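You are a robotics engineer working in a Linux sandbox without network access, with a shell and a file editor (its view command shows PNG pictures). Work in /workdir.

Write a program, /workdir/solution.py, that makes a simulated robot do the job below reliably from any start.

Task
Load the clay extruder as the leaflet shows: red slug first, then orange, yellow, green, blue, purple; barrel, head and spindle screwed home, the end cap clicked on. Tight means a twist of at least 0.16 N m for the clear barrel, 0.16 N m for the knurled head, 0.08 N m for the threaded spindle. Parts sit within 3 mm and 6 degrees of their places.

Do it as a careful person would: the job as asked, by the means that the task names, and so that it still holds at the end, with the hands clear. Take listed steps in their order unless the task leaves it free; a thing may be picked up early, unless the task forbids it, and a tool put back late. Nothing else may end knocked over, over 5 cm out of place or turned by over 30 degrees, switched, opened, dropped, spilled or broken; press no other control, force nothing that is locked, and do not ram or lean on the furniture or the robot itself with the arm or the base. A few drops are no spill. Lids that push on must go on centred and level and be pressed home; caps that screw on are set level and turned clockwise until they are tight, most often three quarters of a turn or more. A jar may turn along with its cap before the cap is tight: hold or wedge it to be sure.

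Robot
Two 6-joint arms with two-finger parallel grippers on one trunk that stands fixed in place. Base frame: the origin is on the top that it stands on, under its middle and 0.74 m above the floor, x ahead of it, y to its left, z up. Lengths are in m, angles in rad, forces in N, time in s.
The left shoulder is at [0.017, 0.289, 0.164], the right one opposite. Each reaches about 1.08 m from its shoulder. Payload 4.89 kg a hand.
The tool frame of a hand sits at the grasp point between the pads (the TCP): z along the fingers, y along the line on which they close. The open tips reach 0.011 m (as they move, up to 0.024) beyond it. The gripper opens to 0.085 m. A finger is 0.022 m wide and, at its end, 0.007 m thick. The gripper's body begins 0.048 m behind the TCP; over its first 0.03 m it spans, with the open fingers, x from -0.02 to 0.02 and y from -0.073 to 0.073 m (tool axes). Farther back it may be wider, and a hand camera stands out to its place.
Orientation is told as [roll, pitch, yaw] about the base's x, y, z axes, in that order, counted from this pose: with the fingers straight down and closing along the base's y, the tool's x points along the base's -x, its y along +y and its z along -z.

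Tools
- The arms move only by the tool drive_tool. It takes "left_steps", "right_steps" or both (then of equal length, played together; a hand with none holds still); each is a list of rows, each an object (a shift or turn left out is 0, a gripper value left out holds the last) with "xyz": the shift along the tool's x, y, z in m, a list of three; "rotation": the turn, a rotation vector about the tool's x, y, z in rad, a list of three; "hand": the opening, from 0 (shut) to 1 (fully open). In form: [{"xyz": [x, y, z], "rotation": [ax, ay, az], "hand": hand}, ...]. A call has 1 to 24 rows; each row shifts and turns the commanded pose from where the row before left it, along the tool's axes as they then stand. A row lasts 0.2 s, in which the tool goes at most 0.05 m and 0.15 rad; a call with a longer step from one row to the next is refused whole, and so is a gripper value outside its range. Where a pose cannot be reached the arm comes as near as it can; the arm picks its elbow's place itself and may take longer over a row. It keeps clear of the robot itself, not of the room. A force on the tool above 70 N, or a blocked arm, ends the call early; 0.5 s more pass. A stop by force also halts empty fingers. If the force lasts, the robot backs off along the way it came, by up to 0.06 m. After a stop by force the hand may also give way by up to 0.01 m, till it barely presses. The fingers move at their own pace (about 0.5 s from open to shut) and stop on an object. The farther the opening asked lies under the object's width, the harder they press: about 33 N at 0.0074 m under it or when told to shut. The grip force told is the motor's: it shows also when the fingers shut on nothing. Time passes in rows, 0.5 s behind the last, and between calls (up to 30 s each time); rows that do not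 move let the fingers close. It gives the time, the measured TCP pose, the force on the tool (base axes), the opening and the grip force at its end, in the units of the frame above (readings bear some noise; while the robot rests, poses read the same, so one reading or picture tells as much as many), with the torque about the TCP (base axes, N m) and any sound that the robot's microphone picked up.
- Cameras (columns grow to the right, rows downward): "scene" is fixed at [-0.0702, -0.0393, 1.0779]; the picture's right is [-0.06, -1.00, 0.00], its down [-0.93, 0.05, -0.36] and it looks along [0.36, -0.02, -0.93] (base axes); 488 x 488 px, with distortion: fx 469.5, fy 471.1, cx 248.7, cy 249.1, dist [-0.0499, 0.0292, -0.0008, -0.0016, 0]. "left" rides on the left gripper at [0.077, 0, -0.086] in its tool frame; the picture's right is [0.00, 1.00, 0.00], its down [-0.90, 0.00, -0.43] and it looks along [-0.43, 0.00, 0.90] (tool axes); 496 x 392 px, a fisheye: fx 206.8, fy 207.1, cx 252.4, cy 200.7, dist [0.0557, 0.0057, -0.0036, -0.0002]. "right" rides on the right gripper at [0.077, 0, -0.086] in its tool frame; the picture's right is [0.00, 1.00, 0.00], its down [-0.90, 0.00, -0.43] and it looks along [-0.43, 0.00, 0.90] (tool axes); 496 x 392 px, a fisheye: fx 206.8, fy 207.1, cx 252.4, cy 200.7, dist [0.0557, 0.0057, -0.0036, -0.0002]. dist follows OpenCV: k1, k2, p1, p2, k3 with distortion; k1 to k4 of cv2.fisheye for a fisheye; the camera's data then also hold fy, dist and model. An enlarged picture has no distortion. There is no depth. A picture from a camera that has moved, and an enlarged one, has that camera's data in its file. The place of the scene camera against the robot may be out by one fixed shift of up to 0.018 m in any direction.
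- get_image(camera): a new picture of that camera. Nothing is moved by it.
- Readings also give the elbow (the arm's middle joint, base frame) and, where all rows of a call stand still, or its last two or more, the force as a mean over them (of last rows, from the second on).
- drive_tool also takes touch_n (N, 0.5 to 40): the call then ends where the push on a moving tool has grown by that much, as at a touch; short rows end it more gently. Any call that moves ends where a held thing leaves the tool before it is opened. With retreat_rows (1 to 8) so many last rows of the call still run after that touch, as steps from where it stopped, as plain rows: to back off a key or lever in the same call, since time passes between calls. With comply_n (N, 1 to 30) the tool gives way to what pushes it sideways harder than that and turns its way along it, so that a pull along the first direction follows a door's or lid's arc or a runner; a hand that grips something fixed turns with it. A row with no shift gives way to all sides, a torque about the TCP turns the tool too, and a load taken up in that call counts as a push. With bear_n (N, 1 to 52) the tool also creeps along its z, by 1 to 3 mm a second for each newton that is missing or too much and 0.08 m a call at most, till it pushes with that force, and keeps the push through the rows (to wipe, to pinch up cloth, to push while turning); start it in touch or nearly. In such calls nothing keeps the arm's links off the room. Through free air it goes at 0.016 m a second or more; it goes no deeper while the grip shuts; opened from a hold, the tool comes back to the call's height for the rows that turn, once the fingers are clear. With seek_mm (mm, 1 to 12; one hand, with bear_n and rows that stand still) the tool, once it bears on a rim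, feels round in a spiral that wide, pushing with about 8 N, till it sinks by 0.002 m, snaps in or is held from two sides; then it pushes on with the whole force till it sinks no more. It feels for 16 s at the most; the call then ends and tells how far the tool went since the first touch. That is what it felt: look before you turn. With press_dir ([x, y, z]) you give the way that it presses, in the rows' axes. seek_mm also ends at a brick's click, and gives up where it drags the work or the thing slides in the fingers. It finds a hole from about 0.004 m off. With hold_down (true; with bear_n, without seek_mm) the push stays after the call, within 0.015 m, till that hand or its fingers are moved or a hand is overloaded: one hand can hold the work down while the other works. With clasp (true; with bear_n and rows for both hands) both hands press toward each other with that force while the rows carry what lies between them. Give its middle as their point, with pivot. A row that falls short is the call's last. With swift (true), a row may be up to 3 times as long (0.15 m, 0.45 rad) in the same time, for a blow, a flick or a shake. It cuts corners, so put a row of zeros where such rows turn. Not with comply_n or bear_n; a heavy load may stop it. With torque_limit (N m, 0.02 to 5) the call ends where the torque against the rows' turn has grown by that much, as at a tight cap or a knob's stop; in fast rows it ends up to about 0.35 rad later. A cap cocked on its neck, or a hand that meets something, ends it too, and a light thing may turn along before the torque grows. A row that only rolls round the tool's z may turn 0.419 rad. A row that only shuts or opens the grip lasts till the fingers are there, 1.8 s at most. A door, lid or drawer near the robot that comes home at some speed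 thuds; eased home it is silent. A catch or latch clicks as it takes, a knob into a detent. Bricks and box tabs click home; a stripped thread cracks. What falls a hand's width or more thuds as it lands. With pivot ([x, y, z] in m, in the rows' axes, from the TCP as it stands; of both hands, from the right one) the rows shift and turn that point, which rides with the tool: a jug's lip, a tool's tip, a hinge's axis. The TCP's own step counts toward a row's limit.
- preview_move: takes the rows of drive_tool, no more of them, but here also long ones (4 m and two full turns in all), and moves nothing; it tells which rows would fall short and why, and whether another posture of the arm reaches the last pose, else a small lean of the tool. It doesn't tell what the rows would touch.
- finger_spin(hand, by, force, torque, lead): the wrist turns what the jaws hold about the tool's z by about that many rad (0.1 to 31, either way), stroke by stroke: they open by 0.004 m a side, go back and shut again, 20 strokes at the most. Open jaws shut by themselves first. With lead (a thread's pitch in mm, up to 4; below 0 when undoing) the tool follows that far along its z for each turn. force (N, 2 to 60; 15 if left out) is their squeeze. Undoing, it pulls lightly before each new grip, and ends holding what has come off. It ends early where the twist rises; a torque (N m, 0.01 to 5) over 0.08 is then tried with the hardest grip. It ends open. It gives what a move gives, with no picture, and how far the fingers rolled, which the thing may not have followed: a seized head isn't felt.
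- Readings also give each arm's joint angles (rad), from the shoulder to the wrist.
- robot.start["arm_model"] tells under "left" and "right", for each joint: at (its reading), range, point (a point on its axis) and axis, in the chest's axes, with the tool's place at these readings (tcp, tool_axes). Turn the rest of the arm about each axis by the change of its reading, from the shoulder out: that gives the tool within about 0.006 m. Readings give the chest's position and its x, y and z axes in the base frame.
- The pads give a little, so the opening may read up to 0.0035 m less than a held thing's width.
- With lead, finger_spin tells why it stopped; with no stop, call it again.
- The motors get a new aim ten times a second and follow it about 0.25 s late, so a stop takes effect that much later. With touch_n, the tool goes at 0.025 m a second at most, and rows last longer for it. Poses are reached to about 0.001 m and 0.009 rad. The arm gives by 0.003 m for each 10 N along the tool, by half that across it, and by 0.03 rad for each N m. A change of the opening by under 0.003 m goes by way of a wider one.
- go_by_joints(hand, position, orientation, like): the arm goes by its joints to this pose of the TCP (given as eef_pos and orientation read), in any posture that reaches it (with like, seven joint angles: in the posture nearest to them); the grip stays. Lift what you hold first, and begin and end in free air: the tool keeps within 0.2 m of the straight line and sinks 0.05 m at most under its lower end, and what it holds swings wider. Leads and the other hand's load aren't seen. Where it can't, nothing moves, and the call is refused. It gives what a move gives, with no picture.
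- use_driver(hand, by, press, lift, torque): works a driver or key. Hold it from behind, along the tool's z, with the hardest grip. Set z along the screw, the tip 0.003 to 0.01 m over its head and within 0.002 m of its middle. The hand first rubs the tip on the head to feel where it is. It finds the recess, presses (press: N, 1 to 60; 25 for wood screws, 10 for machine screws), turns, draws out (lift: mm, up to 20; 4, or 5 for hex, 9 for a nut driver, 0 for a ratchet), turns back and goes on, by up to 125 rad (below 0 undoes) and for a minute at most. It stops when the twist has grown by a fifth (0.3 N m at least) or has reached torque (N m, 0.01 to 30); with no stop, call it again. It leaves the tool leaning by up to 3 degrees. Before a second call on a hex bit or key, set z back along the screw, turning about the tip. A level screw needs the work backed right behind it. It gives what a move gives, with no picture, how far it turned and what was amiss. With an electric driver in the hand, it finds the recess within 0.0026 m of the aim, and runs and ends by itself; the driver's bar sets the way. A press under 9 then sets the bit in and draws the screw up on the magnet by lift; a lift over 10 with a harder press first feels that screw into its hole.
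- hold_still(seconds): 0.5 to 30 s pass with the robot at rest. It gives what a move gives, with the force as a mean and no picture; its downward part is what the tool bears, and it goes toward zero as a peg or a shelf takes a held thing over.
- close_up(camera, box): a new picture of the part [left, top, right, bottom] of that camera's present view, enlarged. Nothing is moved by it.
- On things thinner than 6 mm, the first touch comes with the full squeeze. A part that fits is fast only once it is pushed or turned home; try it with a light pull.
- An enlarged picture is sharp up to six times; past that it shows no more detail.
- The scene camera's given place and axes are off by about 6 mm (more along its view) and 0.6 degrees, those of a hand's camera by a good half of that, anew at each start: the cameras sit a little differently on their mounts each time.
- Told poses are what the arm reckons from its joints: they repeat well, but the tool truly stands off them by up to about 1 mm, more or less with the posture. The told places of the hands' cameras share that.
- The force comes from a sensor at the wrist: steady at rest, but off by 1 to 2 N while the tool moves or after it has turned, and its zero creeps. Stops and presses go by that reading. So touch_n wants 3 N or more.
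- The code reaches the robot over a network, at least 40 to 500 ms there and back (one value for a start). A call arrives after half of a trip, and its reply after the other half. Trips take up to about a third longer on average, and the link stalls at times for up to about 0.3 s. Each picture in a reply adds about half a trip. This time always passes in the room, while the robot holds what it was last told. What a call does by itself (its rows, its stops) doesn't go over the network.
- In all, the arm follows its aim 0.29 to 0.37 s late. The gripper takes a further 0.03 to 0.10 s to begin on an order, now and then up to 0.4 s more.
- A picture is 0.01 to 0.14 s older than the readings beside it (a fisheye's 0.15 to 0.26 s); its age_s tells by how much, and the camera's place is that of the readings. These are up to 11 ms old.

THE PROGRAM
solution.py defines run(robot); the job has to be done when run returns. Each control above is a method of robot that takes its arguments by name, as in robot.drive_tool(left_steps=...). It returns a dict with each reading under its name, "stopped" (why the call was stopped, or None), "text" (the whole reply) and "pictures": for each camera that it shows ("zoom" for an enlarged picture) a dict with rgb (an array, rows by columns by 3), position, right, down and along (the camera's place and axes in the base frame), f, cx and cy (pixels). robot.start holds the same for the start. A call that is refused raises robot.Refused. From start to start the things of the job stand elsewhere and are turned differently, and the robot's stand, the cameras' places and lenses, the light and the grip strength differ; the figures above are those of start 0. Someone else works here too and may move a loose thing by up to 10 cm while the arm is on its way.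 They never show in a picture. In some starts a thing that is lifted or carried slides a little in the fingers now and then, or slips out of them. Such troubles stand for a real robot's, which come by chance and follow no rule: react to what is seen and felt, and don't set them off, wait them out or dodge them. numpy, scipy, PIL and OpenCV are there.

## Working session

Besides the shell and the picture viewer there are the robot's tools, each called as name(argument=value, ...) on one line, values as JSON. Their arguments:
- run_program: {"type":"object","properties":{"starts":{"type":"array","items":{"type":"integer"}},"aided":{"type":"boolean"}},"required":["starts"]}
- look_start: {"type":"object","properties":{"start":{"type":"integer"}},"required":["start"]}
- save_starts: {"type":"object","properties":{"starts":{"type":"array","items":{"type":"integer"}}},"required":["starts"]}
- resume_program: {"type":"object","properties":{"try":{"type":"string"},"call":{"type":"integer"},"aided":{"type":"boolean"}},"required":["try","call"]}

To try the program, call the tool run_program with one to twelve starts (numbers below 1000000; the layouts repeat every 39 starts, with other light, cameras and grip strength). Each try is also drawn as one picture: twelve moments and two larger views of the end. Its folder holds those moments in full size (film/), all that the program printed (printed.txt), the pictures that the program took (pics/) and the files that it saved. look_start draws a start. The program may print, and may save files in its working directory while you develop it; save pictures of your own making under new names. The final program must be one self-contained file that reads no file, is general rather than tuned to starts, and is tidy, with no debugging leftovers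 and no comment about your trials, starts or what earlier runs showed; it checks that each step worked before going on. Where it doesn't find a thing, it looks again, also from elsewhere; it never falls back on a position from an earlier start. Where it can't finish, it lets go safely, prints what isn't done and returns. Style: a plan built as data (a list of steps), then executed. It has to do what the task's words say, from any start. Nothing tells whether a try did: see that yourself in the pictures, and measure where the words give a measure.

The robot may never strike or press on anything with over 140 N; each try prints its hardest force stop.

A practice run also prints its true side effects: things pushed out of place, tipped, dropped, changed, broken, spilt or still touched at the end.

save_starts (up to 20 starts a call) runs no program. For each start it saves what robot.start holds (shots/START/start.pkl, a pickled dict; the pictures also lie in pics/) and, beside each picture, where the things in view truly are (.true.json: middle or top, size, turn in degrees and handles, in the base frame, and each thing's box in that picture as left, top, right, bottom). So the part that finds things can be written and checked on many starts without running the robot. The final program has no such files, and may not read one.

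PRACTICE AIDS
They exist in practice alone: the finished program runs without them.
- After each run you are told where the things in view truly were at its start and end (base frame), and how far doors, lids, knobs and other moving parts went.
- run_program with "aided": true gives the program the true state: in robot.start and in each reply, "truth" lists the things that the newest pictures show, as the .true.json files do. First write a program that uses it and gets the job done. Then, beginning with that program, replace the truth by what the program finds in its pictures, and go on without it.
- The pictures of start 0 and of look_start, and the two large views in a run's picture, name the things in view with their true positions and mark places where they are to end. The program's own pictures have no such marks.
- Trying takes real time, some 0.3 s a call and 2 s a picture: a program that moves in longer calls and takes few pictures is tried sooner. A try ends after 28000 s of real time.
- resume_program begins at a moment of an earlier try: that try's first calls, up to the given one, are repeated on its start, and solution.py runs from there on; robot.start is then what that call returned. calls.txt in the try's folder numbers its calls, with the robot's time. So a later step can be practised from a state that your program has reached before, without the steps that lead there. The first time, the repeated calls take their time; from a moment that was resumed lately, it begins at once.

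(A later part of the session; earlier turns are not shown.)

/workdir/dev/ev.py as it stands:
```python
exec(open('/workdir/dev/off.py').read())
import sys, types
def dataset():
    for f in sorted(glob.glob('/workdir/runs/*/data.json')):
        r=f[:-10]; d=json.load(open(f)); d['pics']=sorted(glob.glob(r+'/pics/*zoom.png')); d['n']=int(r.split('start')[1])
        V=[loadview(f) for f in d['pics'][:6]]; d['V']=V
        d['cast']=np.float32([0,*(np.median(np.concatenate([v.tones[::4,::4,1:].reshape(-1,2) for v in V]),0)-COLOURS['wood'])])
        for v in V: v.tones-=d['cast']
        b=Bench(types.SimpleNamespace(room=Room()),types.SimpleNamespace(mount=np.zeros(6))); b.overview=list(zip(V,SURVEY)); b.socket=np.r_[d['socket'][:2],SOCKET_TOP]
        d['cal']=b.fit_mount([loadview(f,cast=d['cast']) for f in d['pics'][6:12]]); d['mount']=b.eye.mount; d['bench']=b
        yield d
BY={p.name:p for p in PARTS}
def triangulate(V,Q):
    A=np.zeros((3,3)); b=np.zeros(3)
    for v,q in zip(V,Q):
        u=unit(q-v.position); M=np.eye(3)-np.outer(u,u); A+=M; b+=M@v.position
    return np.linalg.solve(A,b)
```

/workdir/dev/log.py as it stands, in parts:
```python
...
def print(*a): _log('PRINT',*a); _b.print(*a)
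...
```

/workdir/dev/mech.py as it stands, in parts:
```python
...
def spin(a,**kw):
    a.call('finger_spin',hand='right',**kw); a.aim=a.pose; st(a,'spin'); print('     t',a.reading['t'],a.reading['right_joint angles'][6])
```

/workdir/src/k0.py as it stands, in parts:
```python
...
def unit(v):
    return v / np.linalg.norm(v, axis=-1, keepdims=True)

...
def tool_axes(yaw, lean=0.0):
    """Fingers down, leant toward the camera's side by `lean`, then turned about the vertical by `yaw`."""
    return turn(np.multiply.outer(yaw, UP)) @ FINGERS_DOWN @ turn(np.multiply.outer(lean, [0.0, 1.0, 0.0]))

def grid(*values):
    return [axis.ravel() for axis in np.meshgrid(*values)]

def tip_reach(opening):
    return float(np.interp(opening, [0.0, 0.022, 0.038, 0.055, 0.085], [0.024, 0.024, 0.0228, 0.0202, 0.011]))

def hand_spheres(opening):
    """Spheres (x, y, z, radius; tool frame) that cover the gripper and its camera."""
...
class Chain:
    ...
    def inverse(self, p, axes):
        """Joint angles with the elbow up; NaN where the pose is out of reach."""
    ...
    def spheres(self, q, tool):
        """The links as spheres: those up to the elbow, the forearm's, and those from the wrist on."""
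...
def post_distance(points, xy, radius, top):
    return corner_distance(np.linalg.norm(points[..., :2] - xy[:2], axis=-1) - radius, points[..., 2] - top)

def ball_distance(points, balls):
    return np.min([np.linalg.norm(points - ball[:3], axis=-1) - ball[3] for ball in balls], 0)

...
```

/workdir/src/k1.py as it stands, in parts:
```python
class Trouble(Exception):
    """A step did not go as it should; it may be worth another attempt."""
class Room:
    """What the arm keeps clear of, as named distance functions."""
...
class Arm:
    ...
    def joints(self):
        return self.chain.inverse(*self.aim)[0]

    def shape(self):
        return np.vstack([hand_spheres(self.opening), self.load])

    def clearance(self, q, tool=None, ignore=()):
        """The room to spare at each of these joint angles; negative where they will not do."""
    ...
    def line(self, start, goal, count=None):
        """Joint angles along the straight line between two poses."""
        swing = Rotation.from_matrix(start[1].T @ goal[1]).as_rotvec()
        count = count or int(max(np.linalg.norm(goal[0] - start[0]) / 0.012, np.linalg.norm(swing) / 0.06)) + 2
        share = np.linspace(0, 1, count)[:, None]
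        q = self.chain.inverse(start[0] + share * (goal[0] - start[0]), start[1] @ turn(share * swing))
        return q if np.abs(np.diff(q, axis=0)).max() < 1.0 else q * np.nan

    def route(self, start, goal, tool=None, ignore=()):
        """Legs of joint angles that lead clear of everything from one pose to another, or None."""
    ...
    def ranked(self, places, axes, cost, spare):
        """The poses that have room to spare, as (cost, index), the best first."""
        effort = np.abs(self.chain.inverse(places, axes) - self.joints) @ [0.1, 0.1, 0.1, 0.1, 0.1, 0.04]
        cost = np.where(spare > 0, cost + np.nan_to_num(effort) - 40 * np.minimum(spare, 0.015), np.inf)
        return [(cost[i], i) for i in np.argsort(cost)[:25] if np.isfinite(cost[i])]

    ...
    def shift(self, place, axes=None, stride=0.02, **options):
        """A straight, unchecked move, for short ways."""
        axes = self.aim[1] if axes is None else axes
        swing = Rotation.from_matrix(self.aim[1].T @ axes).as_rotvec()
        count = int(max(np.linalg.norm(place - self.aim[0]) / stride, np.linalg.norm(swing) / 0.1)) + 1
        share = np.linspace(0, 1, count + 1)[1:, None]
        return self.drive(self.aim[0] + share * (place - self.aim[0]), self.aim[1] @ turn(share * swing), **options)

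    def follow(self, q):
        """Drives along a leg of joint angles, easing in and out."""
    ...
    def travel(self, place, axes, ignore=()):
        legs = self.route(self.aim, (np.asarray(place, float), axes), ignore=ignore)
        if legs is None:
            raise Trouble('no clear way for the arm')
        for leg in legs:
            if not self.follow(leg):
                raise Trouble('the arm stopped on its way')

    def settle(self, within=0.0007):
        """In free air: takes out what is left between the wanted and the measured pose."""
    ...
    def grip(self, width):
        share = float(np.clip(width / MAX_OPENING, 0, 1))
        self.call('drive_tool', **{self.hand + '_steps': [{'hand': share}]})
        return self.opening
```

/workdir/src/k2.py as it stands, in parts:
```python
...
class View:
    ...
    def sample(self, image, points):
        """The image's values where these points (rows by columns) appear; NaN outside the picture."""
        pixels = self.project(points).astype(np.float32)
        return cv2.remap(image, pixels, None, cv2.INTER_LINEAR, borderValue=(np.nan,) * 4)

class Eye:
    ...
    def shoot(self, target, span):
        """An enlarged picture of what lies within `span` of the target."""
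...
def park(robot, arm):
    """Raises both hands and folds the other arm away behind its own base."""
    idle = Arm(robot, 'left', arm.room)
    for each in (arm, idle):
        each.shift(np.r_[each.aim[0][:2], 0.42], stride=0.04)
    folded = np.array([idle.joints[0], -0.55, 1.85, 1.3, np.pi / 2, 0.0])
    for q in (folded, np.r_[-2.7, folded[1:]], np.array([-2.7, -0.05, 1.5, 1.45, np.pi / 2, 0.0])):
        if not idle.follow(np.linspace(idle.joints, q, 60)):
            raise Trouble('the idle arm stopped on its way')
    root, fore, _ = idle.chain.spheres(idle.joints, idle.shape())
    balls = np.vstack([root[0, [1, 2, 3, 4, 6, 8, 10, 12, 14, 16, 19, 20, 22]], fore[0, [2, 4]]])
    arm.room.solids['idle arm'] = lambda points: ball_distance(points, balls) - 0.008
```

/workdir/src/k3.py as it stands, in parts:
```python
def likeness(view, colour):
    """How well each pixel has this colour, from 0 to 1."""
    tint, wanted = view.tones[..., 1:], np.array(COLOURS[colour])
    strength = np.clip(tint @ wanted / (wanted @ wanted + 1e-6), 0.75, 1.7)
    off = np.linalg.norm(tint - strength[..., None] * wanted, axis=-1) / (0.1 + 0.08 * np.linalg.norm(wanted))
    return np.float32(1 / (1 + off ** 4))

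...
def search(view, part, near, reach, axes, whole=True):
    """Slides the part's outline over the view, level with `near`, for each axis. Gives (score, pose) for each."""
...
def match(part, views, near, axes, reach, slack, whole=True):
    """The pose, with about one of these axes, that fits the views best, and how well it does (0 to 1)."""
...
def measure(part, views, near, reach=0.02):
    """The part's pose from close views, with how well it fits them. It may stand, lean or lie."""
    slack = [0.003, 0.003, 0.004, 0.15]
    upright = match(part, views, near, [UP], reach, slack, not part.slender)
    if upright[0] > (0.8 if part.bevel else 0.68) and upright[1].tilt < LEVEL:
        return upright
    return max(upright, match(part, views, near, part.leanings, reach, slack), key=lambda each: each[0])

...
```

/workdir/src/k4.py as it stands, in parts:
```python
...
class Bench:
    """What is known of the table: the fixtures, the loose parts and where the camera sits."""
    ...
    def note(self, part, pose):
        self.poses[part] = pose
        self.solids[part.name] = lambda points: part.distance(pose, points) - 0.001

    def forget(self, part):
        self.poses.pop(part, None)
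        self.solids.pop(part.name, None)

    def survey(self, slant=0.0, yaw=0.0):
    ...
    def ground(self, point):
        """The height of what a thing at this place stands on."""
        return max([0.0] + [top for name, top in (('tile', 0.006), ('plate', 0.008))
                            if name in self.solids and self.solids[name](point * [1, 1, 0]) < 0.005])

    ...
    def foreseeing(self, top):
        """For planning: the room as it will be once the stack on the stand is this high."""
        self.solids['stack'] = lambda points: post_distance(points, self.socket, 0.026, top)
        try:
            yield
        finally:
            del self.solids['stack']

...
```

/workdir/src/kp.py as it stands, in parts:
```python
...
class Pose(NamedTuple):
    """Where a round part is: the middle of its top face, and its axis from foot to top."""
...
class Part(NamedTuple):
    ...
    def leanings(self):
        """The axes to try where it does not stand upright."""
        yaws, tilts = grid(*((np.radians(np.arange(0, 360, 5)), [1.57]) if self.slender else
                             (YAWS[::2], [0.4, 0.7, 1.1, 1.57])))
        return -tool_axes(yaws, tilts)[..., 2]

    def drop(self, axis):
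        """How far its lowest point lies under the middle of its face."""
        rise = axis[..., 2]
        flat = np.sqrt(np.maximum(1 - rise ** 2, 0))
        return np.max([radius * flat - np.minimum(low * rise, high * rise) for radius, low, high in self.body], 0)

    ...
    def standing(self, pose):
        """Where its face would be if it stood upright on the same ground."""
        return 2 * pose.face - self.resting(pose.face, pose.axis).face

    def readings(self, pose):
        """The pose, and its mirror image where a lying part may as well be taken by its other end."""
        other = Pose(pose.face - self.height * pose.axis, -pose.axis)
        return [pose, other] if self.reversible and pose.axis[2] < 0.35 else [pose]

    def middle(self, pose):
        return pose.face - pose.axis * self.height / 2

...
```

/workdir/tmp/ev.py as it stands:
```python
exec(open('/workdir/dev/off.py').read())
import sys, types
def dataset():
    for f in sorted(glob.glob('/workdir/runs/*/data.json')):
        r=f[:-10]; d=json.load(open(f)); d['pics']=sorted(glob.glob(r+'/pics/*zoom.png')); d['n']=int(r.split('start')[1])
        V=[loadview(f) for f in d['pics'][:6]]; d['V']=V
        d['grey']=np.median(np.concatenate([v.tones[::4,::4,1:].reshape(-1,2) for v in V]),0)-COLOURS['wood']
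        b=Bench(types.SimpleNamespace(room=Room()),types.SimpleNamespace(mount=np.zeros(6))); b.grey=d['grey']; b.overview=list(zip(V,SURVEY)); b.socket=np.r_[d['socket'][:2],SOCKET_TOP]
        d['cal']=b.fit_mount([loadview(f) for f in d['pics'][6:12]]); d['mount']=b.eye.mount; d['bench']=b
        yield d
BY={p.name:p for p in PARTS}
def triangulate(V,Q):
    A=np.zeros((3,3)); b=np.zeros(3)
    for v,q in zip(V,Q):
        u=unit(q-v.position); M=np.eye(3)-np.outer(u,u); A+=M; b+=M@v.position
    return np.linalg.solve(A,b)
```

```bash
cd /workdir && cat src/k3.py
```

```text
def likeness(view, colour):
    """How well each pixel has this colour, from 0 to 1."""
    tint, wanted = view.tones[..., 1:], np.array(COLOURS[colour])
    strength = np.clip(tint @ wanted / (wanted @ wanted + 1e-6), 0.75, 1.7)
    off = np.linalg.norm(tint - strength[..., None] * wanted, axis=-1) / (0.1 + 0.08 * np.linalg.norm(wanted))
    return np.float32(1 / (1 + off ** 4))

def edge_tones(view, part):
    """The tones in which the part's outline stands out. A bevelled part is told by its colour alone."""
    if not part.bevel:
        return view.tones * np.float32([1.0, 1.3, 1.3])
    wanted, tint = np.array(COLOURS[part.colour]), view.tones[..., 1:]
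    return np.float32(np.dstack([0.05 * view.tones[..., 0], 1.5 * np.minimum(tint @ wanted / (wanted @ wanted), 0.7),
                                 0.5 * tint @ (unit(wanted)[::-1] * [1, -1])]))

def across(axis):
    first = unit(np.cross(axis, [1.0, 0.0, 0.0] if abs(axis[0]) < 0.8 else [0.0, 1.0, 0.0]))
    return np.array([first, np.cross(axis, first)])

def rim(pose, radius, height, count):
    angles = np.linspace(0, 2 * np.pi, count, endpoint=False)
    outward = np.stack([np.cos(angles), np.sin(angles)], 1) @ across(pose.axis)
    return pose.face + height * pose.axis + radius * outward, outward

def outline(part, pose, camera, whole=True):
    """The part's edges that show from the camera: points, tangents and kinds (FACE, BORE, SIDE).

    Of a bevelled part only the silhouette counts; unless `whole`, only the top face does.
    """
    found = []
    for radius, low, high in part.body if whole else part.body[:1]:
        for height, way in ((high - part.bevel, 1), (low + part.bevel, -1))[:1 + whole]:
            points, outward = rim(pose, radius, height, 48)
            sight = unit(camera - points)
            end, side = way * (sight @ pose.axis) > 0, (sight * outward).sum(1) > 0
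            shows = end ^ side if part.bevel and whole else end | side
            kind = FACE if part.bevel or (radius == part.radius and way * unit(camera - pose.face) @ pose.axis > 0.3) \
                else SIDE
            found.append((points[shows], np.cross(pose.axis, outward[shows]), kind))
        sight = camera - pose.face - (low + high) / 2 * pose.axis
        aside = np.linalg.norm(np.cross(pose.axis, sight))
        count = int(7 * min((high - low) / radius, 4) * aside / np.linalg.norm(sight))
        for way in (1, -1) if whole and count else ():
            heights = np.linspace(low, high, count + 2)[1:-1, None]
            points = pose.face + heights * pose.axis + way * radius * np.cross(pose.axis, sight) / aside
            found.append((points, np.tile(pose.axis, (count, 1)), FACE if part.bevel else SIDE))
    if part.bore and unit(camera - pose.face) @ pose.axis > 0.3:
        points, outward = rim(pose, part.bore, 0.0, 36)
        found.append((points, np.cross(pose.axis, outward), BORE))
    points, tangents, kinds = zip(*found)
    return np.vstack(points), np.vstack(tangents), np.repeat(kinds, [len(each) for each in points])

def edge_field(tones, step):
    """Per pixel, the direction of the edge there as a doubled angle, about 1 long on a clear edge."""
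    tones = np.nan_to_num(cv2.GaussianBlur(tones, (0, 0), 0.8), nan=np.inf, posinf=np.inf)
    with np.errstate(invalid='ignore'):
        down, right = np.gradient(tones, axis=(0, 1))
        xx, yy, xy = (right * right).sum(2), (down * down).sum(2), (right * down).sum(2)
        field = np.dstack([xx - yy, 2 * xy]) / (xx + yy + step ** 2)[..., None]
    return np.nan_to_num(field, posinf=0, neginf=0).astype(np.float32)

def search(view, part, near, reach, axes, whole=True):
    """Slides the part's outline over the view, level with `near`, for each axis. Gives (score, pose) for each."""
    step = 0.0007 if not (whole and part.slender) else 0.001
    half = int((reach + 0.008 + (0.7 * part.extent if whole and part.slender else 1.3 * part.radius)) / step)
    rows, columns = np.mgrid[-half:half + 1, -half:half + 1]
    level = near + step * np.dstack([columns, rows, 0 * rows])
    field = edge_field(view.sample(edge_tones(view, part), level), 0.035)
    paint = np.nan_to_num(view.sample(likeness(view, part.colour), level))
    camera = view.position if whole else near + 0.4 * UP

    def flatten(points):
        sight = points - camera
        return (camera + sight * (near[2] - camera[2]) / sight[:, 2:] - near)[:, :2] / step

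    found = []
    for axis in axes:
        pose = part.resting(near, axis)
        points, tangents, kinds = outline(part, pose, camera, whole)
        pixels = flatten(points)
        along = unit(flatten(points + 1e-4 * tangents) - pixels)
        size = int(np.abs(pixels).max()) + 7
        pixels = np.round(pixels + size).astype(int)
        normal = np.stack([along[:, 1] ** 2 - along[:, 0] ** 2, -2 * along[:, 0] * along[:, 1]], 1)
        weight = np.where(kinds == SIDE, 0.6, 1.0)[:, None]
        edges = np.zeros((2 * size + 1, 2 * size + 1, 2), np.float32)
        np.add.at(edges, (pixels[:, 1], pixels[:, 0]), normal * weight / weight.sum())
        patch = np.zeros(edges.shape[:2], np.uint8)
        stands = axis[2] > 0.99
        sections = [(part.radius, 0.0, 0.0)] if not whole or (part.metal and stands) else part.body
        for radius, *heights in sections:
            ends = np.vstack([rim(pose, radius, height - part.bevel * np.sign(height + 1e-6), 24)[0] for height in heights])
            cv2.fillConvexPoly(patch, cv2.convexHull(np.round(flatten(ends) + size).astype(int)), 1)
        border = cv2.dilate(patch, np.ones((11, 11))) - cv2.dilate(patch, np.ones((3, 3)))
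        if (kinds == BORE).any():
            cv2.fillConvexPoly(patch, cv2.convexHull(pixels[kinds == BORE]), 0)
        inside, outside, *lines = (cv2.filter2D(image, -1, np.float32(kernel), borderType=cv2.BORDER_CONSTANT)
                                   for image, kernel in ((paint, patch / patch.sum()), (paint, border / border.sum()),
                                                         (field[..., 0], edges[..., 0]), (field[..., 1], edges[..., 1])))
        if part.colour != 'grey':
            score = 0.5 * (sum(lines) * inside + inside - outside)
        elif stands or not part.slender:
            score = sum(lines) * (0.4 + 0.6 * inside)
        else:
            score = (sum(lines) + 0.6 * inside) * (1 - outside) ** 2
        score[np.maximum(np.abs(rows), np.abs(columns)) * step > reach] = 0
        for _ in range(1 if whole else 3):
            row, column = np.unravel_index(score.argmax(), score.shape)
            found.append((float(score[row, column]), Pose(pose.face + level[row, column] - near, axis)))
            cv2.circle(score, (int(column), int(row)), int(part.radius / step), 0, -1)
    return found

def meeting_point(views, points):
    """Where the lines of sight to these points, one for each view, come nearest to one another."""
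    sights = unit(np.array([point - view.position for view, point in zip(views, points)]))
    flat = np.eye(3) - sights[:, :, None] * sights[:, None]
    return np.linalg.solve(flat.sum(0) + 1e-4 * np.eye(3), np.einsum('nij,nj->i', flat, points) + 1e-4 * points[0])

def match(part, views, near, axes, reach, slack, whole=True):
    """The pose, with about one of these axes, that fits the views best, and how well it does (0 to 1)."""
    found = [search(view, part, near, reach, axes, whole)[:len(axes)] for view in views]
    scores, results = np.mean([[score for score, _ in each] for each in found], 0), []
    for i in np.argsort(-scores)[:4]:
        pose = Pose(meeting_point(views, np.array([each[i][1].face for each in found])), axes[i])
        pose, fits = refine(part, pose, views, slack, whole)
        fit = scores[i] if whole and part.slender else np.nanmean(fits[:, :3 if pose.tilt > 2 * LEVEL else 2])
        results.append((float(np.sqrt(max(scores[i] * fit, 0))), pose))
    return max(results, key=lambda each: each[0])

def measure(part, views, near, reach=0.02):
    """The part's pose from close views, with how well it fits them. It may stand, lean or lie."""
    slack = [0.003, 0.003, 0.004, 0.15]
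    upright = match(part, views, near, [UP], reach, slack, not part.slender)
    if upright[0] > (0.8 if part.bevel else 0.68) and upright[1].tilt < LEVEL:
        return upright
    return max(upright, match(part, views, near, part.leanings, reach, slack), key=lambda each: each[0])

def find_edges(view, tones, points, tangents, band):
    """For each point of an outline: the strongest edge within `band` of it, its normal and how clear it is."""
    pixels = view.project(points)
    along = unit(view.project(points + 1e-4 * tangents) - pixels)
    normals = along[:, ::-1] * [1, -1]
    scale = view.focal / np.linalg.norm(points.mean(0) - view.position)
    offsets = np.linspace(-1, 1, 41) * (band + 0.0002) * scale
    strips = [pixels[:, None] + offsets[:, None] * normals[:, None] + aside * 0.0003 * scale * along[:, None]
              for aside in (-1, 0, 1)]
    strip = np.mean([cv2.remap(tones, np.float32(each), None, cv2.INTER_LINEAR, borderValue=(np.nan,) * 4)
                     for each in strips], 0)
    lag = int(np.clip(round(0.0002 * scale / (offsets[1] - offsets[0])), 1, 8))
    change = np.nan_to_num(np.linalg.norm(strip[:, 2 * lag:] - strip[:, :-2 * lag], axis=2))
    offsets, each = offsets[lag:-lag], np.arange(len(points))
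    best = np.clip((change * (1 - 0.4 * (offsets / offsets[-1]) ** 2)).argmax(1), 1, len(offsets) - 2)
    before, peak, after = (change[each, best + i] for i in (-1, 0, 1))
    finer = np.clip(0.5 * (after - before) / np.maximum(2 * peak - before - after, 1e-6), -1, 1)
    clear = peak ** 2 / (peak ** 2 + 0.08 ** 2) * (peak > 1.3 * np.median(change, axis=1))
    return pixels + (offsets[best] + finer * (offsets[1] - offsets[0]))[:, None] * normals, normals / scale, clear

def refine(part, pose, views, slack, whole=True, bands=(0.002, 0.001, 0.0007)):
    """Fits the part's outline to the views' edges. `slack` is how far the pose may be off in x, y, z and tilt.

    Gives the pose and, per view, the share of its face, bore and side edges that were found where they belong.
    """
    first, sideways, images = pose, across(pose.axis), [edge_tones(view, part) for view in views]
    spread = np.r_[slack, slack[-1], 0.0002, np.full(2 * len(views), 0.0003 * (len(views) > 1))]
    guess = np.zeros(len(spread))

    def gaps(x, pairs):
        x = x * spread
        swing = turn(x[3:5] @ sideways)
        for view, astray, (points, outward, _, edges, normals, _) in zip(views, x[6:].reshape(-1, 2), pairs):
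            moved = (points + x[5] * outward) @ swing.T + first.face + x[:3] + astray @ view.axes[:2]
            yield ((view.project(moved) - edges) * normals).sum(1)

    def misfit(x, pairs):
        off = np.concatenate(list(gaps(x, pairs))) / 0.00015
        weight = np.concatenate([pair[5] * np.where(pair[2] == SIDE, 0.3, 1.0) for pair in pairs])
        return np.r_[np.sign(off) * np.sqrt(0.2 * weight * np.log1p(off ** 2)), x]

    for band in bands:
        pairs, swing = [], turn(guess[3:5] * spread[3:5] @ sideways)
        for view, tones, astray in zip(views, images, (guess * spread)[6:].reshape(-1, 2)):
            points, tangents, kinds = outline(part, pose, view.position, whole)
            outward = np.cross(tangents, pose.axis) * (kinds == FACE)[:, None]
            pairs.append(((points - pose.face) @ swing, outward @ swing, kinds,
                          *find_edges(view, tones, points + astray @ view.axes[:2], tangents, band)))
        guess = least_squares(misfit, guess, args=(pairs,), method='lm').x
        pose = Pose(first.face + guess[:3] * spread[:3], turn(guess[3:5] * spread[3:5] @ sideways) @ first.axis)
    fits = [(np.abs(gap) < 0.0004) * pair[5] for gap, pair in zip(gaps(guess, pairs), pairs)]
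    return pose, np.array([[fit[pair[2] == kind].mean() if kind in pair[2] else np.nan for kind in (FACE, BORE, SIDE)]
                           for fit, pair in zip(fits, pairs)])

def find_shape(layer, step, inside, outside, yaws):
    """The best place and yaw in a map for a shape: 1 within the `inside` boxes and 0 within the `outside` ones."""
    size = int(max(np.abs(box).max() for box in inside + outside) * 1.2 / step) + 4
    offsets = step * np.moveaxis(np.mgrid[-size:size + 1, -size:size + 1], 0, -1)
    best = (-np.inf,)
    for yaw in yaws:
        local = offsets @ turn(UP * yaw)[:2, :2]
        masks = [np.any([((local >= box[0::2]) & (local <= box[1::2])).all(-1) for box in boxes], 0)
                 for boxes in (inside, outside)]
        score = cv2.filter2D(layer, -1, np.float32(masks[0] / masks[0].sum() - masks[1] / masks[1].sum()))
        cell = np.unravel_index(score.argmax(), score.shape)
        best = max(best, (float(score[cell]), cell, yaw))
    return best
```

```bash
cd /workdir && cp -r src src_bak2 && cat dev/sub.py && cat dev/plan_test.py && cat dev/off.py | head -80
```

```text
def sub(f,a,b):
    f='/workdir/'+f; s=open(f).read(); assert s.count(a)>=1,(f,a); open(f,'w').write(s.replace(a,b))
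exec(open('/workdir/dev/ev.py').read())
import traceback
only=[int(a) for a in sys.argv[1:]]
def true_pose(p,t):
    if t['tilt']<3: return Pose(np.r_[t['centre'][:2],t['foot_top_z'][0]+p.height],UP)
    return None
for d in dataset():
    if only and d['n'] not in only: continue
    rob=Mock(d['n']); f=Fitter(rob); b=f.bench; b.overview=d['bench'].overview; b.find_fixtures(); b.socket=d['bench'].socket; f.centre=b.socket*[1,1,0]
    for name,k,P,t1,t2 in d['looks']:
        p=BY[name]; pose=true_pose(p,t1)
        if pose is None:
            q,pose=measure(p,[loadview(d['pics'][k+j],d['mount'],d['cast']) for j in (0,1)],np.r_[np.array(P[:2]),p.height])
        f.finder.accept(p,pose)
    def locate(p):
        f.finder.examine(p,b.poses[p]); return b.poses[p]
    measure0=measure; measure=lambda *a:(1,None); match0=match; match=lambda *a,**k:(1,None)
    f.finder.locate=locate; f.finder.glance=lambda p,pose,**k:(1,pose)
    f.eye.shoot=lambda t,s:types.SimpleNamespace(position=f.arm.pose[0]+f.arm.pose[1]@CAMERA_IN_TOOL)
    grip0=f.arm.grip; cur=[None]
    f.arm.grip=lambda w:grip0(w if w else 2*cur[0].radius)
    f.lower=lambda s:f.arm.shift(f.centre+s.home*UP*(s.way!='drop')+s.rests*UP*(s.way=='drop')-f.arm.aim[1]@f.hand.held.face); f.screw=f.click=lambda s:None
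    log=[]; sd=f.hand.set_down
    def set_down():
        log.append('%s(lean %d'%(cur[0].name,np.degrees(f.hand.lean))); p0=f.arm.aim[0]; sd(); log[-1]+=' -> %.2f %.2f, tool %d)'%(*b.poses[cur[0]].face[:2],np.degrees(np.arccos(min(1,-f.arm.aim[1][2,2]))))
    f.hand.set_down=set_down
    t=time.time()
    pk=f.hand.pick
    def pick(p): cur[0]=p; return pk(p)
    f.hand.pick=pick
    try: f.make_room()
    except Trouble as e: log.append('!!'+str(e)); f.hand.part and f.hand.release(0.1*UP)
    log.append('|')
    for s in PLAN:
        cur[0]=s.part
        try: f.perform(s)
        except Trouble as e:
            log.append('!!'+s.part.name+': '+str(e)+' '+str(b.poses.get(s.part))); f.hand.part and f.hand.release(0.1*UP); b.note(s.part,Pose(f.centre+s.home*UP,UP)); f.done.append(s)
    print(d['n'],b.socket[:2],'sim',round(rob.t),'cpu',round(time.time()-t),log,flush=True); measure=measure0; match=match0
for _f in ('k0','kp','k1','k2','k3','k4','k5','k6'): exec(open(f'/workdir/src/{_f}.py').read())
exec(open('/workdir/dev/mock.py').read())
from PIL import Image
import time, warnings; warnings.simplefilter('ignore')
def loadpic(f):
    d=json.load(open(f[:-4]+'.json')); d['rgb']=np.array(Image.open(f).convert('RGB')); return d
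def loadview(f,mount=np.zeros(6),cast=np.zeros(3,np.float32),pos=None):
    p=loadpic(f); v=View(p,(np.array(p['position'])+0.0014*UP if pos is None else np.array(pos),camera_axes(p)),mount,cast); v.rgb=p['rgb']; return v
TN={'die':'brass die','barrel':'clear barrel','piston':'white piston','head':'knurled head','spindle':'threaded spindle','end cap':'teal end cap'}
def tname(p): return TN.get(p.name,p.name.replace(' slug',' clay slug'))
def draw(v,part,pose,im=None,col=(255,0,0)):
    im=v.rgb.copy() if im is None else im
    for u in v.project(outline(part,pose,v.position)[0]): cv2.circle(im,(int(round(u[0])),int(round(u[1]))),1,col,-1)
    return im
def sheet(ims,cols,scale=0.5,out='/workdir/tmp/a.png'):
    ims=[cv2.resize(i,None,fx=scale,fy=scale,interpolation=cv2.INTER_AREA) for i in ims]; h=max(i.shape[0] for i in ims); w=max(i.shape[1] for i in ims)
    S=np.zeros((h*-(-len(ims)//cols),w*cols,3),np.uint8)
    for k,i in enumerate(ims): S[k//cols*h:k//cols*h+i.shape[0],k%cols*w:k%cols*w+i.shape[1]]=i
    Image.fromarray(S).save(out)
```

```bash
cd /workdir && cat > src/k5.py <<'E'


SUPPORTS = ('table', 'tile', 'plate')
FITS = 0.6
BLOCK_FLOOR, BLOCK_TOP = 0.006, 0.036


class Finder:
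    """Finds the loose parts: roughly in wide views, then exactly from close by."""

    def __init__(self, bench):
        self.bench, self.eye = bench, bench.eye

    def sightings(self, part, views, axes=(UP,)):
        """Where the part may be in these wide views, as (score, pose, view)."""
        height = part.height + BLOCK_FLOOR * (part is SPINDLE and len(axes) == 1)
        return [(score, pose, view) for view, spot in views
                for score, pose in search(view, part, spot + height * UP, 0.21, axes, len(axes) > 1) if score > 0.35]

    def taken(self, part, pose, view):
        """Whether what shows there is the socket or another part."""
        ray = pose.face + np.linspace(-0.12, 0.12, 49)[:, None] * unit(view.position - pose.face)
        others = {**self.bench.poses, SOCKET: Pose(self.bench.socket, UP)}
        return any(other.distance(where, ray).min() < 0 for other, where in others.items() if other is not part)

    def take_stock(self):
        """Notes every part where the overview shows it, the clearest first."""
        found = [(*each, part) for part in PARTS for each in self.sightings(part, self.bench.overview)]
        for _, pose, view, part in sorted(found, key=lambda each: -each[0]):
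            if part not in self.bench.poses and not self.taken(part, pose, view):
                self.bench.note(part, pose)

    def leads(self, part):
        """Poses worth a close look: the last known one, then what ever wider looks turn up."""
        bench = self.bench

        def likeliest(views):
            for axes in ([UP], part.leanings[::3 if part.slender else 5]):
                found = self.sightings(part, views, axes)
                found = [(score - 0.3 * self.taken(part, pose, view), pose) for score, pose, view in found]
                for score, pose in sorted(found, key=lambda each: -each[0])[:4]:
                    if score > 0.4:
                        yield pose

        last = bench.poses.get(part)
        if last:
            yield last
            bench.lose(part)
            spot = last.face * [1, 1, 0]
            self.eye.aim(spot, 0.36)
            yield from likeliest([(self.eye.shoot(spot, 0.17), spot)])
        for _ in SURVEY_ANGLES:
            bench.survey()
            yield from likeliest(bench.overview)

    def locate(self, part):
        """The part's pose, freshly measured."""
        tried = []
        for lead in self.leads(part):
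            if any(np.linalg.norm(part.middle(lead) - each) < 0.012 for each in tried):
                continue
            tried.append(part.middle(lead))
            with suppress(Trouble):
                quality, pose = self.examine(part, lead)
                if quality > FITS:
                    return self.accept(part, pose)
        raise Trouble(f'the {part.name} was not found')

    def examine(self, part, lead):
        """Measures the part from two sides."""
        lies = part.slender and lead.tilt > 0.5
        target, span = (part.middle(lead), 0.09) if lies else (lead.face, 0.045)
        views = []
        for distance, slant in ((0.19, 0.0), (0.17, 0.5)):
            self.eye.aim(target, distance, slant, ignore=[part.name], shun=views)
            views.append(self.eye.shoot(target, span))
        return measure(part, views, part.standing(lead))

    def accept(self, part, pose):
        """Notes a measured pose. One that is about upright on the ground is taken to be exactly so."""
        bench = self.bench
        in_block = part is SPINDLE and pose.tilt < 2 * LEVEL
        height = part.height + (BLOCK_FLOOR if in_block else bench.ground(pose.face))
        if (in_block or pose.tilt < LEVEL) and abs(pose.face[2] - height) < 0.005:
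            pose = Pose(np.r_[pose.face[:2], height], UP)
            if in_block:
                bench.hole = pose.face - part.height * UP
                bench.solids['block'] = lambda points: post_distance(points, bench.hole, 0.036, BLOCK_TOP)
        bench.note(part, pose)
        bench.unsure.discard(part)
        return pose

    def glance(self, part, pose):
        """One picture from where the camera is, of a part that should be about at this pose."""
        lies = part.slender and pose.tilt > 0.5
        view = self.eye.shoot(*((part.middle(pose), 0.08) if lies else (pose.face, part.radius + 0.018)))
        return match(part, [view], part.standing(pose), [pose.axis], 0.008, [0.002, 0.002, 0.0002, 0.002],
                     lies or not part.slender)


class Hand:
    """Picks parts up, lowers them and sets them down."""

    LEANS = np.radians([-90, -75, -60, -45, -30, -20, -10, 0, 10, 20, 30, 45, 60, 75, 90])
    HOVER = 0.05

    def __init__(self, bench, finder):
        self.bench, self.finder, self.arm = bench, finder, bench.arm
        self.part, self.held, self.width, self.failed = None, None, 0.0, []

    @property
    def carried(self):
        place, axes = self.arm.pose
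        return Pose(place + axes @ self.held.face, axes @ self.held.axis)

    @property
    def lean(self):
        """The lean of the tool at which the held part is upright."""
        return float(np.arctan2(self.held.axis[0], -self.held.axis[2]))

    def grasps(self, part, pose):
        """Tool poses that pinch the part clear of everything else, as (cost, place, axes), the best first."""
        arm = self.arm
        rolls, leans, backs = grid(YAWS, self.LEANS, [0.0, 0.0015, 0.003])
        aside = unit(np.cross(UP, pose.axis)) if pose.tilt > 1e-3 else np.array([0.0, 1.0, 0.0])
        axes = np.stack([np.cross(aside, pose.axis), aside, pose.axis], 1) @ tool_axes(rolls, leans)
        useful = (axes[:, 2, 2] < -0.55) & (np.abs(leans) < pose.tilt + 0.55)
        axes, leans, backs = axes[useful], leans[useful], backs[useful]
        pinch = np.stack([-0.006 * np.sin(2 * leans), 0 * leans,
                          tip_reach(2 * part.radius) - 0.006 * np.sin(leans) ** 2 + backs], 1)
        places = pose.face - part.grip * pose.axis - np.einsum('nij,nj->ni', axes, pinch)
        fingers, q = hand_spheres(part.gape), arm.chain.inverse(places, axes)
        tips = np.vstack([hand_spheres(2 * part.radius), fingers])
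        centres = np.einsum('nij,kj->nki', axes, tips[:, :3]) + places[:, None]
        above = (arm.room.distance(centres, set(self.bench.solids) - set(SUPPORTS)) - tips[:, 3]).min(1)
        spare = np.where(above > 0.0012, arm.clearance(q, fingers, (part.name, *SUPPORTS)), -1.0)
        cameras = places + axes @ (CAMERA_IN_TOOL - self.HOVER * UP)
        sight = pose.face + np.linspace(0.15, 0.8, 8)[:, None] * (cameras - pose.face)[:, None]
        hidden = np.clip(0.014 - arm.room.distance(sight, (part.name, *SUPPORTS)).min(1), 0, 0.014)
        cost = 2 * np.abs(leans) + (leans != 0) + 250 * backs + np.abs(axes[:, 2, 1]) + 50 * hidden
        cost += sum(np.abs(axes[..., 1] @ line) > 0.95 for other, line in self.failed if other is part)
        for cost, i in arm.ranked(places, axes, cost, spare):
            grasp = places[i], axes[i]
            ways = [arm.line(grasp, (places[i] + self.HOVER * way, axes[i])) for way in (-axes[i][:, 2], UP)]
            if arm.clearance(np.vstack(ways), fingers, [part.name]).min() > 0:
                yield cost, places[i], axes[i]

    def approach(self, part):
        """Takes the open hand to just short of the best grasp. Gives the grasp and the part's pose."""
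        arm, found = self.arm, self.finder.locate(part)
        arm.grip(part.gape)
        options = [(*grasp, pose) for pose in part.readings(found) for grasp in islice(self.grasps(part, pose), 6)]
        for _, place, axes, pose in sorted(options, key=lambda option: option[0]):
            if arm.route(arm.aim, (place - self.HOVER * axes[:, 2], axes)):
                arm.travel(place - self.HOVER * axes[:, 2], axes)
                return place, axes, pose
        raise Trouble(f'no way to grip the {part.name}')

    def pick(self, part):
        """Takes the part. Tells whether it is held squarely, fit to be put in its place."""
        arm = self.arm
        place, axes, pose = self.approach(part)
        self.failed.append((part, axes[:, 1]))
        quality, seen = self.finder.glance(part, pose)
        if quality < 0.75 * FITS or np.linalg.norm(seen.face - pose.face) > 0.004:
            raise Trouble(f'the {part.name} is no longer where it was')
        place = place + (seen.face - pose.face) * [1, 1, 0]
        pose = Pose(np.r_[seen.face[:2], pose.face[2]], pose.axis)
        arm.shift(place - (part.grip + part.top + 0.004) * axes[:, 2], stride=0.012, touch_n=8)
        arm.settle()
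        if not arm.shift(place, stride=0.004, touch_n=6) and (place - arm.pose[0]) @ axes[:, 2] > 0.002:
            raise Trouble(f'the fingers met something on the way to the {part.name}')
        if not -0.0045 < arm.grip(0.0) - 2 * part.radius < 0.003:
            raise Trouble(f'the fingers missed the {part.name}')
        self.failed.pop()
        self.hold(part, pose)
        arm.shift(arm.aim[0] + self.HOVER * UP, stride=0.012)
        self.feel()
        return pose.tilt < 1e-3 and abs(self.lean) < 0.03

    def hold(self, part, pose):
        """Notes that the fingers have shut on the part at this pose. They centre it between them."""
        place, axes = self.arm.pose
        self.part, self.width = part, self.arm.opening
        self.held = Pose((pose.face - place) @ axes * [1, 0, 1], unit(pose.axis @ axes * [1, 0, 1]))
        self.bench.forget(part)
        points = np.vstack([rim(self.held, radius, height, 8)[0] for radius, low, high in part.body
                            for height in np.linspace(low, high, int((high - low) / 0.02) + 2)])
        self.arm.load = np.insert(points, 3, 0.0, 1)

    def feel(self):
        if self.arm.opening < self.width - 0.004:
            raise Trouble(f'the {self.part.name} slipped in the fingers')

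    def lower(self, face, hole):
        """Lowers the held part until it bears, its face at about `face`. On the rim of a `hole` it feels its way in.

        Tells how much higher than that it stays.
        """
        arm = self.arm
        for _ in range(2):
            arm.shift(face - 0.009 * UP - arm.aim[1] @ self.held.face, stride=0.002, touch_n=5)
            self.feel()
            if self.carried.face[2] < face[2] + BEARS:
                break
        else:
            if hole:
                arm.seek(force=10, reach_mm=4)
                self.feel()
        return self.carried.face[2] - face[2]

    def release(self, pose, way):
        """Leaves the part at this pose, and draws the open fingers back by this way."""
        part = self.part
        self.arm.grip(part.gape)
        self.part, self.held, self.arm.load = None, None, np.zeros((0, 4))
        self.bench.note(part, pose)
        self.arm.shift(self.arm.aim[0] + way, stride=0.012)

    def free_spots(self, part):
        """Places on the bare table where the part can be gripped straight from above, the handiest first."""
        bench, arm = self.bench, self.arm
        spots = np.stack(grid(np.arange(0.1, 0.47, 0.02), np.arange(-0.46, 0.3, 0.02), [0.0]), 1)
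        rings = np.vstack([rim(Pose(0 * UP, UP), radius, 0.0, 12)[0] for radius in (0.012, 0.028, 0.045)])
        wood = np.fmax.reduce([view.sample(likeness(view, 'wood'), spots[:, None] + rings)
                               for view, _ in bench.overview])
        room = arm.room.distance(spots + 0.002 * UP, ['table'])
        spots = spots[(np.nan_to_num(wood).min(1) > 0.5) & (room > part.radius + 0.025)]
        index, yaws = grid(np.arange(len(spots)), YAWS[::3])
        q = arm.chain.inverse(spots[index] + (part.height - part.grip + 0.024) * UP, tool_axes(yaws))
        with bench.foreseeing(0.265):
            clear = arm.clearance(q, hand_spheres(part.gape), SUPPORTS) > 0.006
        ease = np.minimum(np.bincount(index, clear), 5)
        cost = 4 * np.linalg.norm(spots - arm.aim[0] * [1, 1, 0], axis=1) - 0.3 * ease
        return [spots[i] for i in np.argsort(cost) if ease[i] >= 2]

    def set_down(self):
        """Stands the held part on a free spot of the table; the spindle goes back into its block."""
        arm, part, in_block = self.arm, self.part, self.part is SPINDLE
        spots = np.reshape(self.bench.hole if in_block else self.free_spots(part)[:45:3], (-1, 3))
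        over = (0.025 + BLOCK_TOP * in_block) * UP
        topples = 0.62 * np.arctan2(part.body[-1][0], part.height / 2)
        index, yaws, tilts = grid(np.arange(len(spots)), YAWS, np.arange(0.0, topples, 0.2))
        axes = tool_axes(yaws, self.lean - np.sign(self.lean) * tilts)
        leaning = axes @ self.held.axis
        faces = spots[index] + leaning * [1, 1, 0] * part.height + part.drop(leaning)[:, None] * UP
        places, fingers = faces - axes @ self.held.face, hand_spheres(part.gape)
        lowest = (axes[:, 2] @ fingers[:, :3].T + places[:, 2:] - fingers[:, 3]).min(1)
        spare = np.where(lowest > 0.001, arm.clearance(arm.chain.inverse(places, axes), fingers, ['table']), -1.0)
        for _, i in arm.ranked(places, axes, 0.03 * index + (8 if part.slender else 2) * tilts, spare):
            down, back = (places[i], axes[i]), -self.HOVER * axes[i][:, 2]
            ways = np.vstack([arm.line(down, (places[i] + way, axes[i])) for way in (back, over)])
            if arm.clearance(ways, fingers).min() > 0 and arm.route(arm.aim, (places[i] + over, axes[i])):
                break
        else:
            raise Trouble(f'no place to set the {part.name} down')
        arm.travel(places[i] + over, axes[i])
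        arm.settle()
        if self.lower(faces[i], in_block) > 0.022:
            raise Trouble(f'the {part.name} met something on its way down')
        self.release(Pose(spots[index[i]] + part.height * UP, UP), back)

    def fetch(self, part):
        """Takes the part squarely; one that can only be taken aslant is first stood where it can."""
        for _ in range(3):
            if self.pick(part):
                return
            self.set_down()
        raise Trouble(f'the {part.name} could not be gripped squarely')

    def empty(self):
        """Sets down whatever is still held, and takes the open hand clear."""
        arm, part = self.arm, self.part
        if part is None:
            arm.grip(max(arm.opening + 0.012, 0.037))
            if arm.clearance(arm.joints)[0] < 0.02:
                arm.shift(arm.aim[0] - self.HOVER * arm.aim[1][:, 2], stride=0.012, touch_n=8)
        elif arm.grip(0.0) > 0.004:
            self.width = arm.opening
            arm.shift(arm.aim[0] + self.HOVER * UP, stride=0.008)
            self.set_down()
        else:
            self.release(Pose(self.carried.face * [1, 1, 0] + part.height * UP, UP), self.HOVER * UP)

    def abandon(self):
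        """The last resort: lowers what is held onto whatever lies under it, and lets go."""
        if self.part:
            self.lower(self.carried.face * [1, 1, 0], False)
            self.release(self.carried, self.HOVER * UP)
E
cat > src/k6.py <<'E'


class Step(NamedTuple):
    """One step of the plan. `rests` is the height of the part's face when it is let go or turned, `home` after."""
    action: str
    part: Part = None
    rests: float = 0.0
    home: float = 0.0
    pitch: float = 0.0
    torque: float = 0.0

    def __str__(self):
        return self.action.replace('_', ' ') + (f' the {self.part.name}' if self.part else '')


LEAFLET = [Step('seat', DIE, 0.07, 0.07),
           Step('seat', RING, 0.07, 0.07),
           Step('screw_on', BARREL, 0.169, 0.163, pitch=0.002, torque=0.25),
           *[Step('load', part, 0.169, 0.082 + 0.012 * index) for index, part in enumerate(SLUGS)],
           Step('load', PISTON, 0.168, 0.157),
           Step('screw_on', HEAD, 0.181, 0.175, pitch=0.002, torque=0.25),
           Step('screw_on', SPINDLE, 0.253, 0.244, pitch=0.003, torque=0.14),
           Step('seat', WHEEL, 0.256, 0.256),
           Step('click_on', CAP, 0.272, 0.271)]


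def summit(steps):
    """How high the stack on the stand is once these steps are done."""
    return max([SOCKET_TOP] + [step.home + step.part.top for step in steps])


def make_plan():
    """Look round, make room for the growing stack, then follow the leaflet."""
    plan = [Step('park'), Step('explore'), Step('find', BARREL), Step('find', SPINDLE)]
    plan += [Step('make_room_for', step.part, home=summit(LEAFLET[:index])) for index, step in enumerate(LEAFLET)
             if index > 2 and step.part is not SPINDLE]
    return plan + LEAFLET


class Fitter:
    """Carries out the steps of the plan, each action by the method of its name, and checks each."""

    def __init__(self, robot):
        self.arm = Arm(robot, 'right', Room())
        self.idle = Arm(robot, 'left', self.arm.room)
        self.eye = Eye(self.arm)
        self.bench = Bench(self.arm, self.eye)
        self.finder = Finder(self.bench)
        self.hand = Hand(self.bench, self.finder)
        self.done = []

    def attempt(self, step):
        """Carries out a step, starting it afresh after any trouble. Tells whether it got done."""
        for _ in range(ATTEMPTS):
            try:
                getattr(self, step.action)(step)
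                return True
            except Trouble as trouble:
                print(f'{step}: {trouble}')
                if not self.recover():
                    break
        return False

    def recover(self):
        for _ in range(3):
            with suppress(Trouble):
                self.hand.empty()
                return True
        with suppress(Trouble):
            self.hand.abandon()
        return self.hand.part is None

    def park(self, _):
        """Raises both hands and folds the left arm away behind its own base."""
        idle = self.idle
        for arm in (self.arm, idle):
            arm.shift(np.r_[arm.aim[0][:2], 0.42], stride=0.04)
        folded = np.array([idle.joints[0], -0.55, 1.85, 1.3, np.pi / 2, 0.0])
        for q in (folded, np.r_[-2.7, folded[1:]], np.array([-2.7, -0.05, 1.5, 1.45, np.pi / 2, 0.0])):
            if not idle.follow(np.linspace(idle.joints, q, 60)):
                raise Trouble('the left arm stopped on its way')
        root, fore, _ = idle.chain.spheres(idle.joints, idle.shape())
        balls = np.vstack([root[0, [1, 2, 3, 4, 6, 8, 10, 12, 14, 16, 19, 20, 22]], fore[0, [2, 4]]])
        self.bench.solids['idle arm'] = lambda points: ball_distance(points, balls) - 0.008

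    def explore(self, _):
        self.bench.explore()
        self.finder.take_stock()

    def find(self, step):
        self.finder.locate(step.part)

    def make_room_for(self, step):
        """Moves a part aside if the stack, once it is this high, would hem it in."""
        if step.part in self.bench.poses:
            with self.bench.foreseeing(step.home):
                best = next(self.hand.grasps(step.part, self.bench.poses[step.part]), None)
            if best is None or best[2][2, 2] > -0.999:
                self.hand.pick(step.part)
                self.hand.set_down()

    def on_axis(self, height):
        return np.r_[self.bench.socket[:2], height]

    @property
    def stack(self):
        return ['stand'] + [step.part.name for step in self.done]

    def carry(self, step):
        """Takes the held part upright to a little above the stack."""
        arm, hand = self.arm, self.hand
        axes = tool_axes(YAWS, np.full(len(YAWS), hand.lean))
        lowest, places = (self.on_axis(height) - axes @ hand.held.face
                          for height in (step.home, summit(self.done) + step.part.height + 0.025))
        spare = np.minimum(arm.clearance(arm.chain.inverse(places, axes)),
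                           arm.clearance(arm.chain.inverse(lowest, axes), hand_spheres(step.part.gape), self.stack))
        for _, i in arm.ranked(places, axes, 0.0, spare):
            if arm.route(arm.aim, (places[i], axes[i])):
                arm.travel(places[i], axes[i])
                return hand.feel()
        raise Trouble('no way to the stand')

    def bring(self, step):
        """Fetches the part and lowers it onto the stack until it bears where it should."""
        self.hand.fetch(step.part)
        self.carry(step)
        self.arm.shift(self.arm.aim[0] - 0.018 * UP, stride=0.006, touch_n=6)
        self.arm.settle(0.0005)
        if not -0.007 < self.hand.lower(self.on_axis(step.rests), True) < BEARS:
            raise Trouble('it does not bear where it should')

    def leave(self, step):
        self.hand.release(Pose(self.on_axis(step.home), UP), (step.part.grip + 0.035) * UP)
        self.arm.settle(0.002)

    def shows_in_place(self, step):
        """Looks at the part on the stack from two sides, and once more from others if that leaves a doubt."""
        target, views = self.on_axis(step.home), []
        depth = max(summit(self.done) - step.home, 0)
        for _ in range(2):
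            with suppress(Trouble):
                for distance, slant in ((0.14 + depth, 0.0), (0.14, 0.65)):
                    self.eye.aim(target, distance, slant, ignore=self.stack + [step.part.name], shun=views)
                    views.append(self.eye.shoot(target, 0.04))
                quality, pose = match(step.part, views[-2:], target, [UP], 0.006, [0.003, 0.003, 0.004, 0.1], False)
                off = pose.face - target
                if quality > 0.4 and np.hypot(*off[:2]) < 0.003 and off[2] < (0.008 if depth else 0.003):
                    return True
        return False

    def seat(self, step):
        """Puts on a part that stays by its own weight."""
        self.bring(step)
        self.leave(step)
        if not self.shows_in_place(step):
            raise Trouble('it does not show in its place')
        self.done.append(step)

    load = seat

    def screw_on(self, step):
        """Turns the part until it is tight, which it has to be no sooner than at the end of its thread."""
        self.bring(step)
        thread, turned, tight = 2 * np.pi * (step.rests - step.home) / step.pitch, 0.0, False
        while not tight and turned < 2 * thread:
            rolled, tight = self.arm.spin(1.3 * thread, step.pitch, step.torque)
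            turned += max(rolled, 1.0)
        if not tight or turned < 0.75 * thread:
            self.arm.spin(-min(turned, thread) - 3, -step.pitch, step.torque * 2)
            self.hand.hold(step.part, Pose(self.on_axis(step.rests), UP))
            raise Trouble('it jammed on its thread' if tight else 'it does not get tight')
        self.leave(step)
        self.done.append(step)

    def click_on(self, step):
        """Presses the part on until it is heard to snap."""
        self.bring(step)
        for force in (10, 14):
            if not self.arm.heard('snap'):
                self.arm.shift(self.arm.aim[0] - 0.007 * UP, stride=0.002, touch_n=force)
        if not self.arm.heard('snap'):
            raise Trouble('it did not click')
        self.leave(step)
        self.done.append(step)


def run(robot):
    plan, fitter = make_plan(), Fitter(robot)
    for step in plan:
        if not fitter.attempt(step) and step.action != 'make_room_for':
            print('Not done:', ', '.join(str(each) for each in LEAFLET if each not in fitter.done))
            return
    print('The extruder is loaded.')
E
grep -n "heard\|snap" runs/025_start{2,4,5,7,8,9,11,12,15,21,22}/log.txt | grep snap | cut -c1-200; grep -B3 -A2 snap runs/025_start2/log.txt | cut -c1-220
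```

```text
runs/025_start2/log.txt:123:1110.5    call 558 drive_tool [ 0.3103 -0.1003  0.2844] F [0.0, -0.1, -1.7] op 0.0176 heard: snap | stopped in row 4 : TOUCH; 
runs/025_start4/log.txt:145:1108.9    call 597 drive_tool [ 0.2607 -0.0494  0.2857] F [-0.5, -0.1, -0.6] op 0.0181 heard: snap | stopped in row 4 : TOUCH; 
runs/025_start5/log.txt:142:1078.2    call 584 drive_tool [ 0.2597 -0.05    0.2851] F [-0.6, 0.2, -1.4] op 0.0179 heard: snap | stopped in row 4 : TOUCH; 
runs/025_start7/log.txt:148:1308.3    call 615 drive_tool [ 0.2604 -0.0497  0.2846] F [-0.7, -0.1, -2.0] op 0.0176 heard: snap | stopped in row 4 : TOUCH; 
runs/025_start8/log.txt:144:1201.0    call 583 drive_tool [ 0.2603 -0.0506  0.2843] F [-0.1, -0.2, -1.6] op 0.0176 heard: snap | stopped in row 4 : TOUCH; 
runs/025_start11/log.txt:139:1153.0    call 621 drive_tool [ 0.3101 -0.0995  0.2855] F [-0.1, -0.3, 0.7] op 0.0179 heard: snap | stopped in row 4 : TOUCH; 
runs/025_start12/log.txt:139: 995.4    call 562 drive_tool [ 0.26   -0.0497  0.2844] F [-0.1, -1.5, -2.4] op 0.0178 heard: snap | stopped in row 4 : TOUCH; 
runs/025_start15/log.txt:138:1100.9    call 580 drive_tool [ 0.2593 -0.049   0.2852] F [0.0, 0.2, 0.2] op 0.0176 heard: snap | stopped in row 4 : TOUCH; 
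runs/025_start21/log.txt:147:1316.5    call 602 drive_tool [ 0.2598 -0.0497  0.285 ] F [0.2, -0.8, -1.6] op 0.018 heard: snap | stopped in row 4 : TOUCH; 
runs/025_start22/log.txt:149:1093.7    call 599 drive_tool [ 0.3113 -0.1994  0.2851] F [-0.7, -1.4, -2.1] op 0.0177 heard: snap | stopped in row 10 : TOUCH; 
1100.0   glance end cap pic 110 q 0.70 moved [-0.6 -0.2 -0. ] before err [ 0.6 -0.2  0. ] tilt 0/0 z [0.29, 0.305] | after err [0.7 0.4 0. ] tilt 0
1108.7    call 557 drive_tool [ 0.3099 -0.1     0.2857] F [0.0, -0.5, 1.3] op 0.0181 stopped in row 10 : TOUCH; 
1108.7   lowered call 557 face-rests 0.0 xy [-0.4  0.3]
1110.5    call 558 drive_tool [ 0.3103 -0.1003  0.2844] F [0.0, -0.1, -1.7] op 0.0176 heard: snap | stopped in row 4 : TOUCH; 
1121.7   inspect end cap pic 112 q 0.82 off [-0.   0.2 -0.9] err [ 0.3  0.  -1.4] tilt 0/0 z [0.256, 0.271] [0.31, -0.1, 0.264]
1121.7 DONE end cap call 566 cpu 73
```

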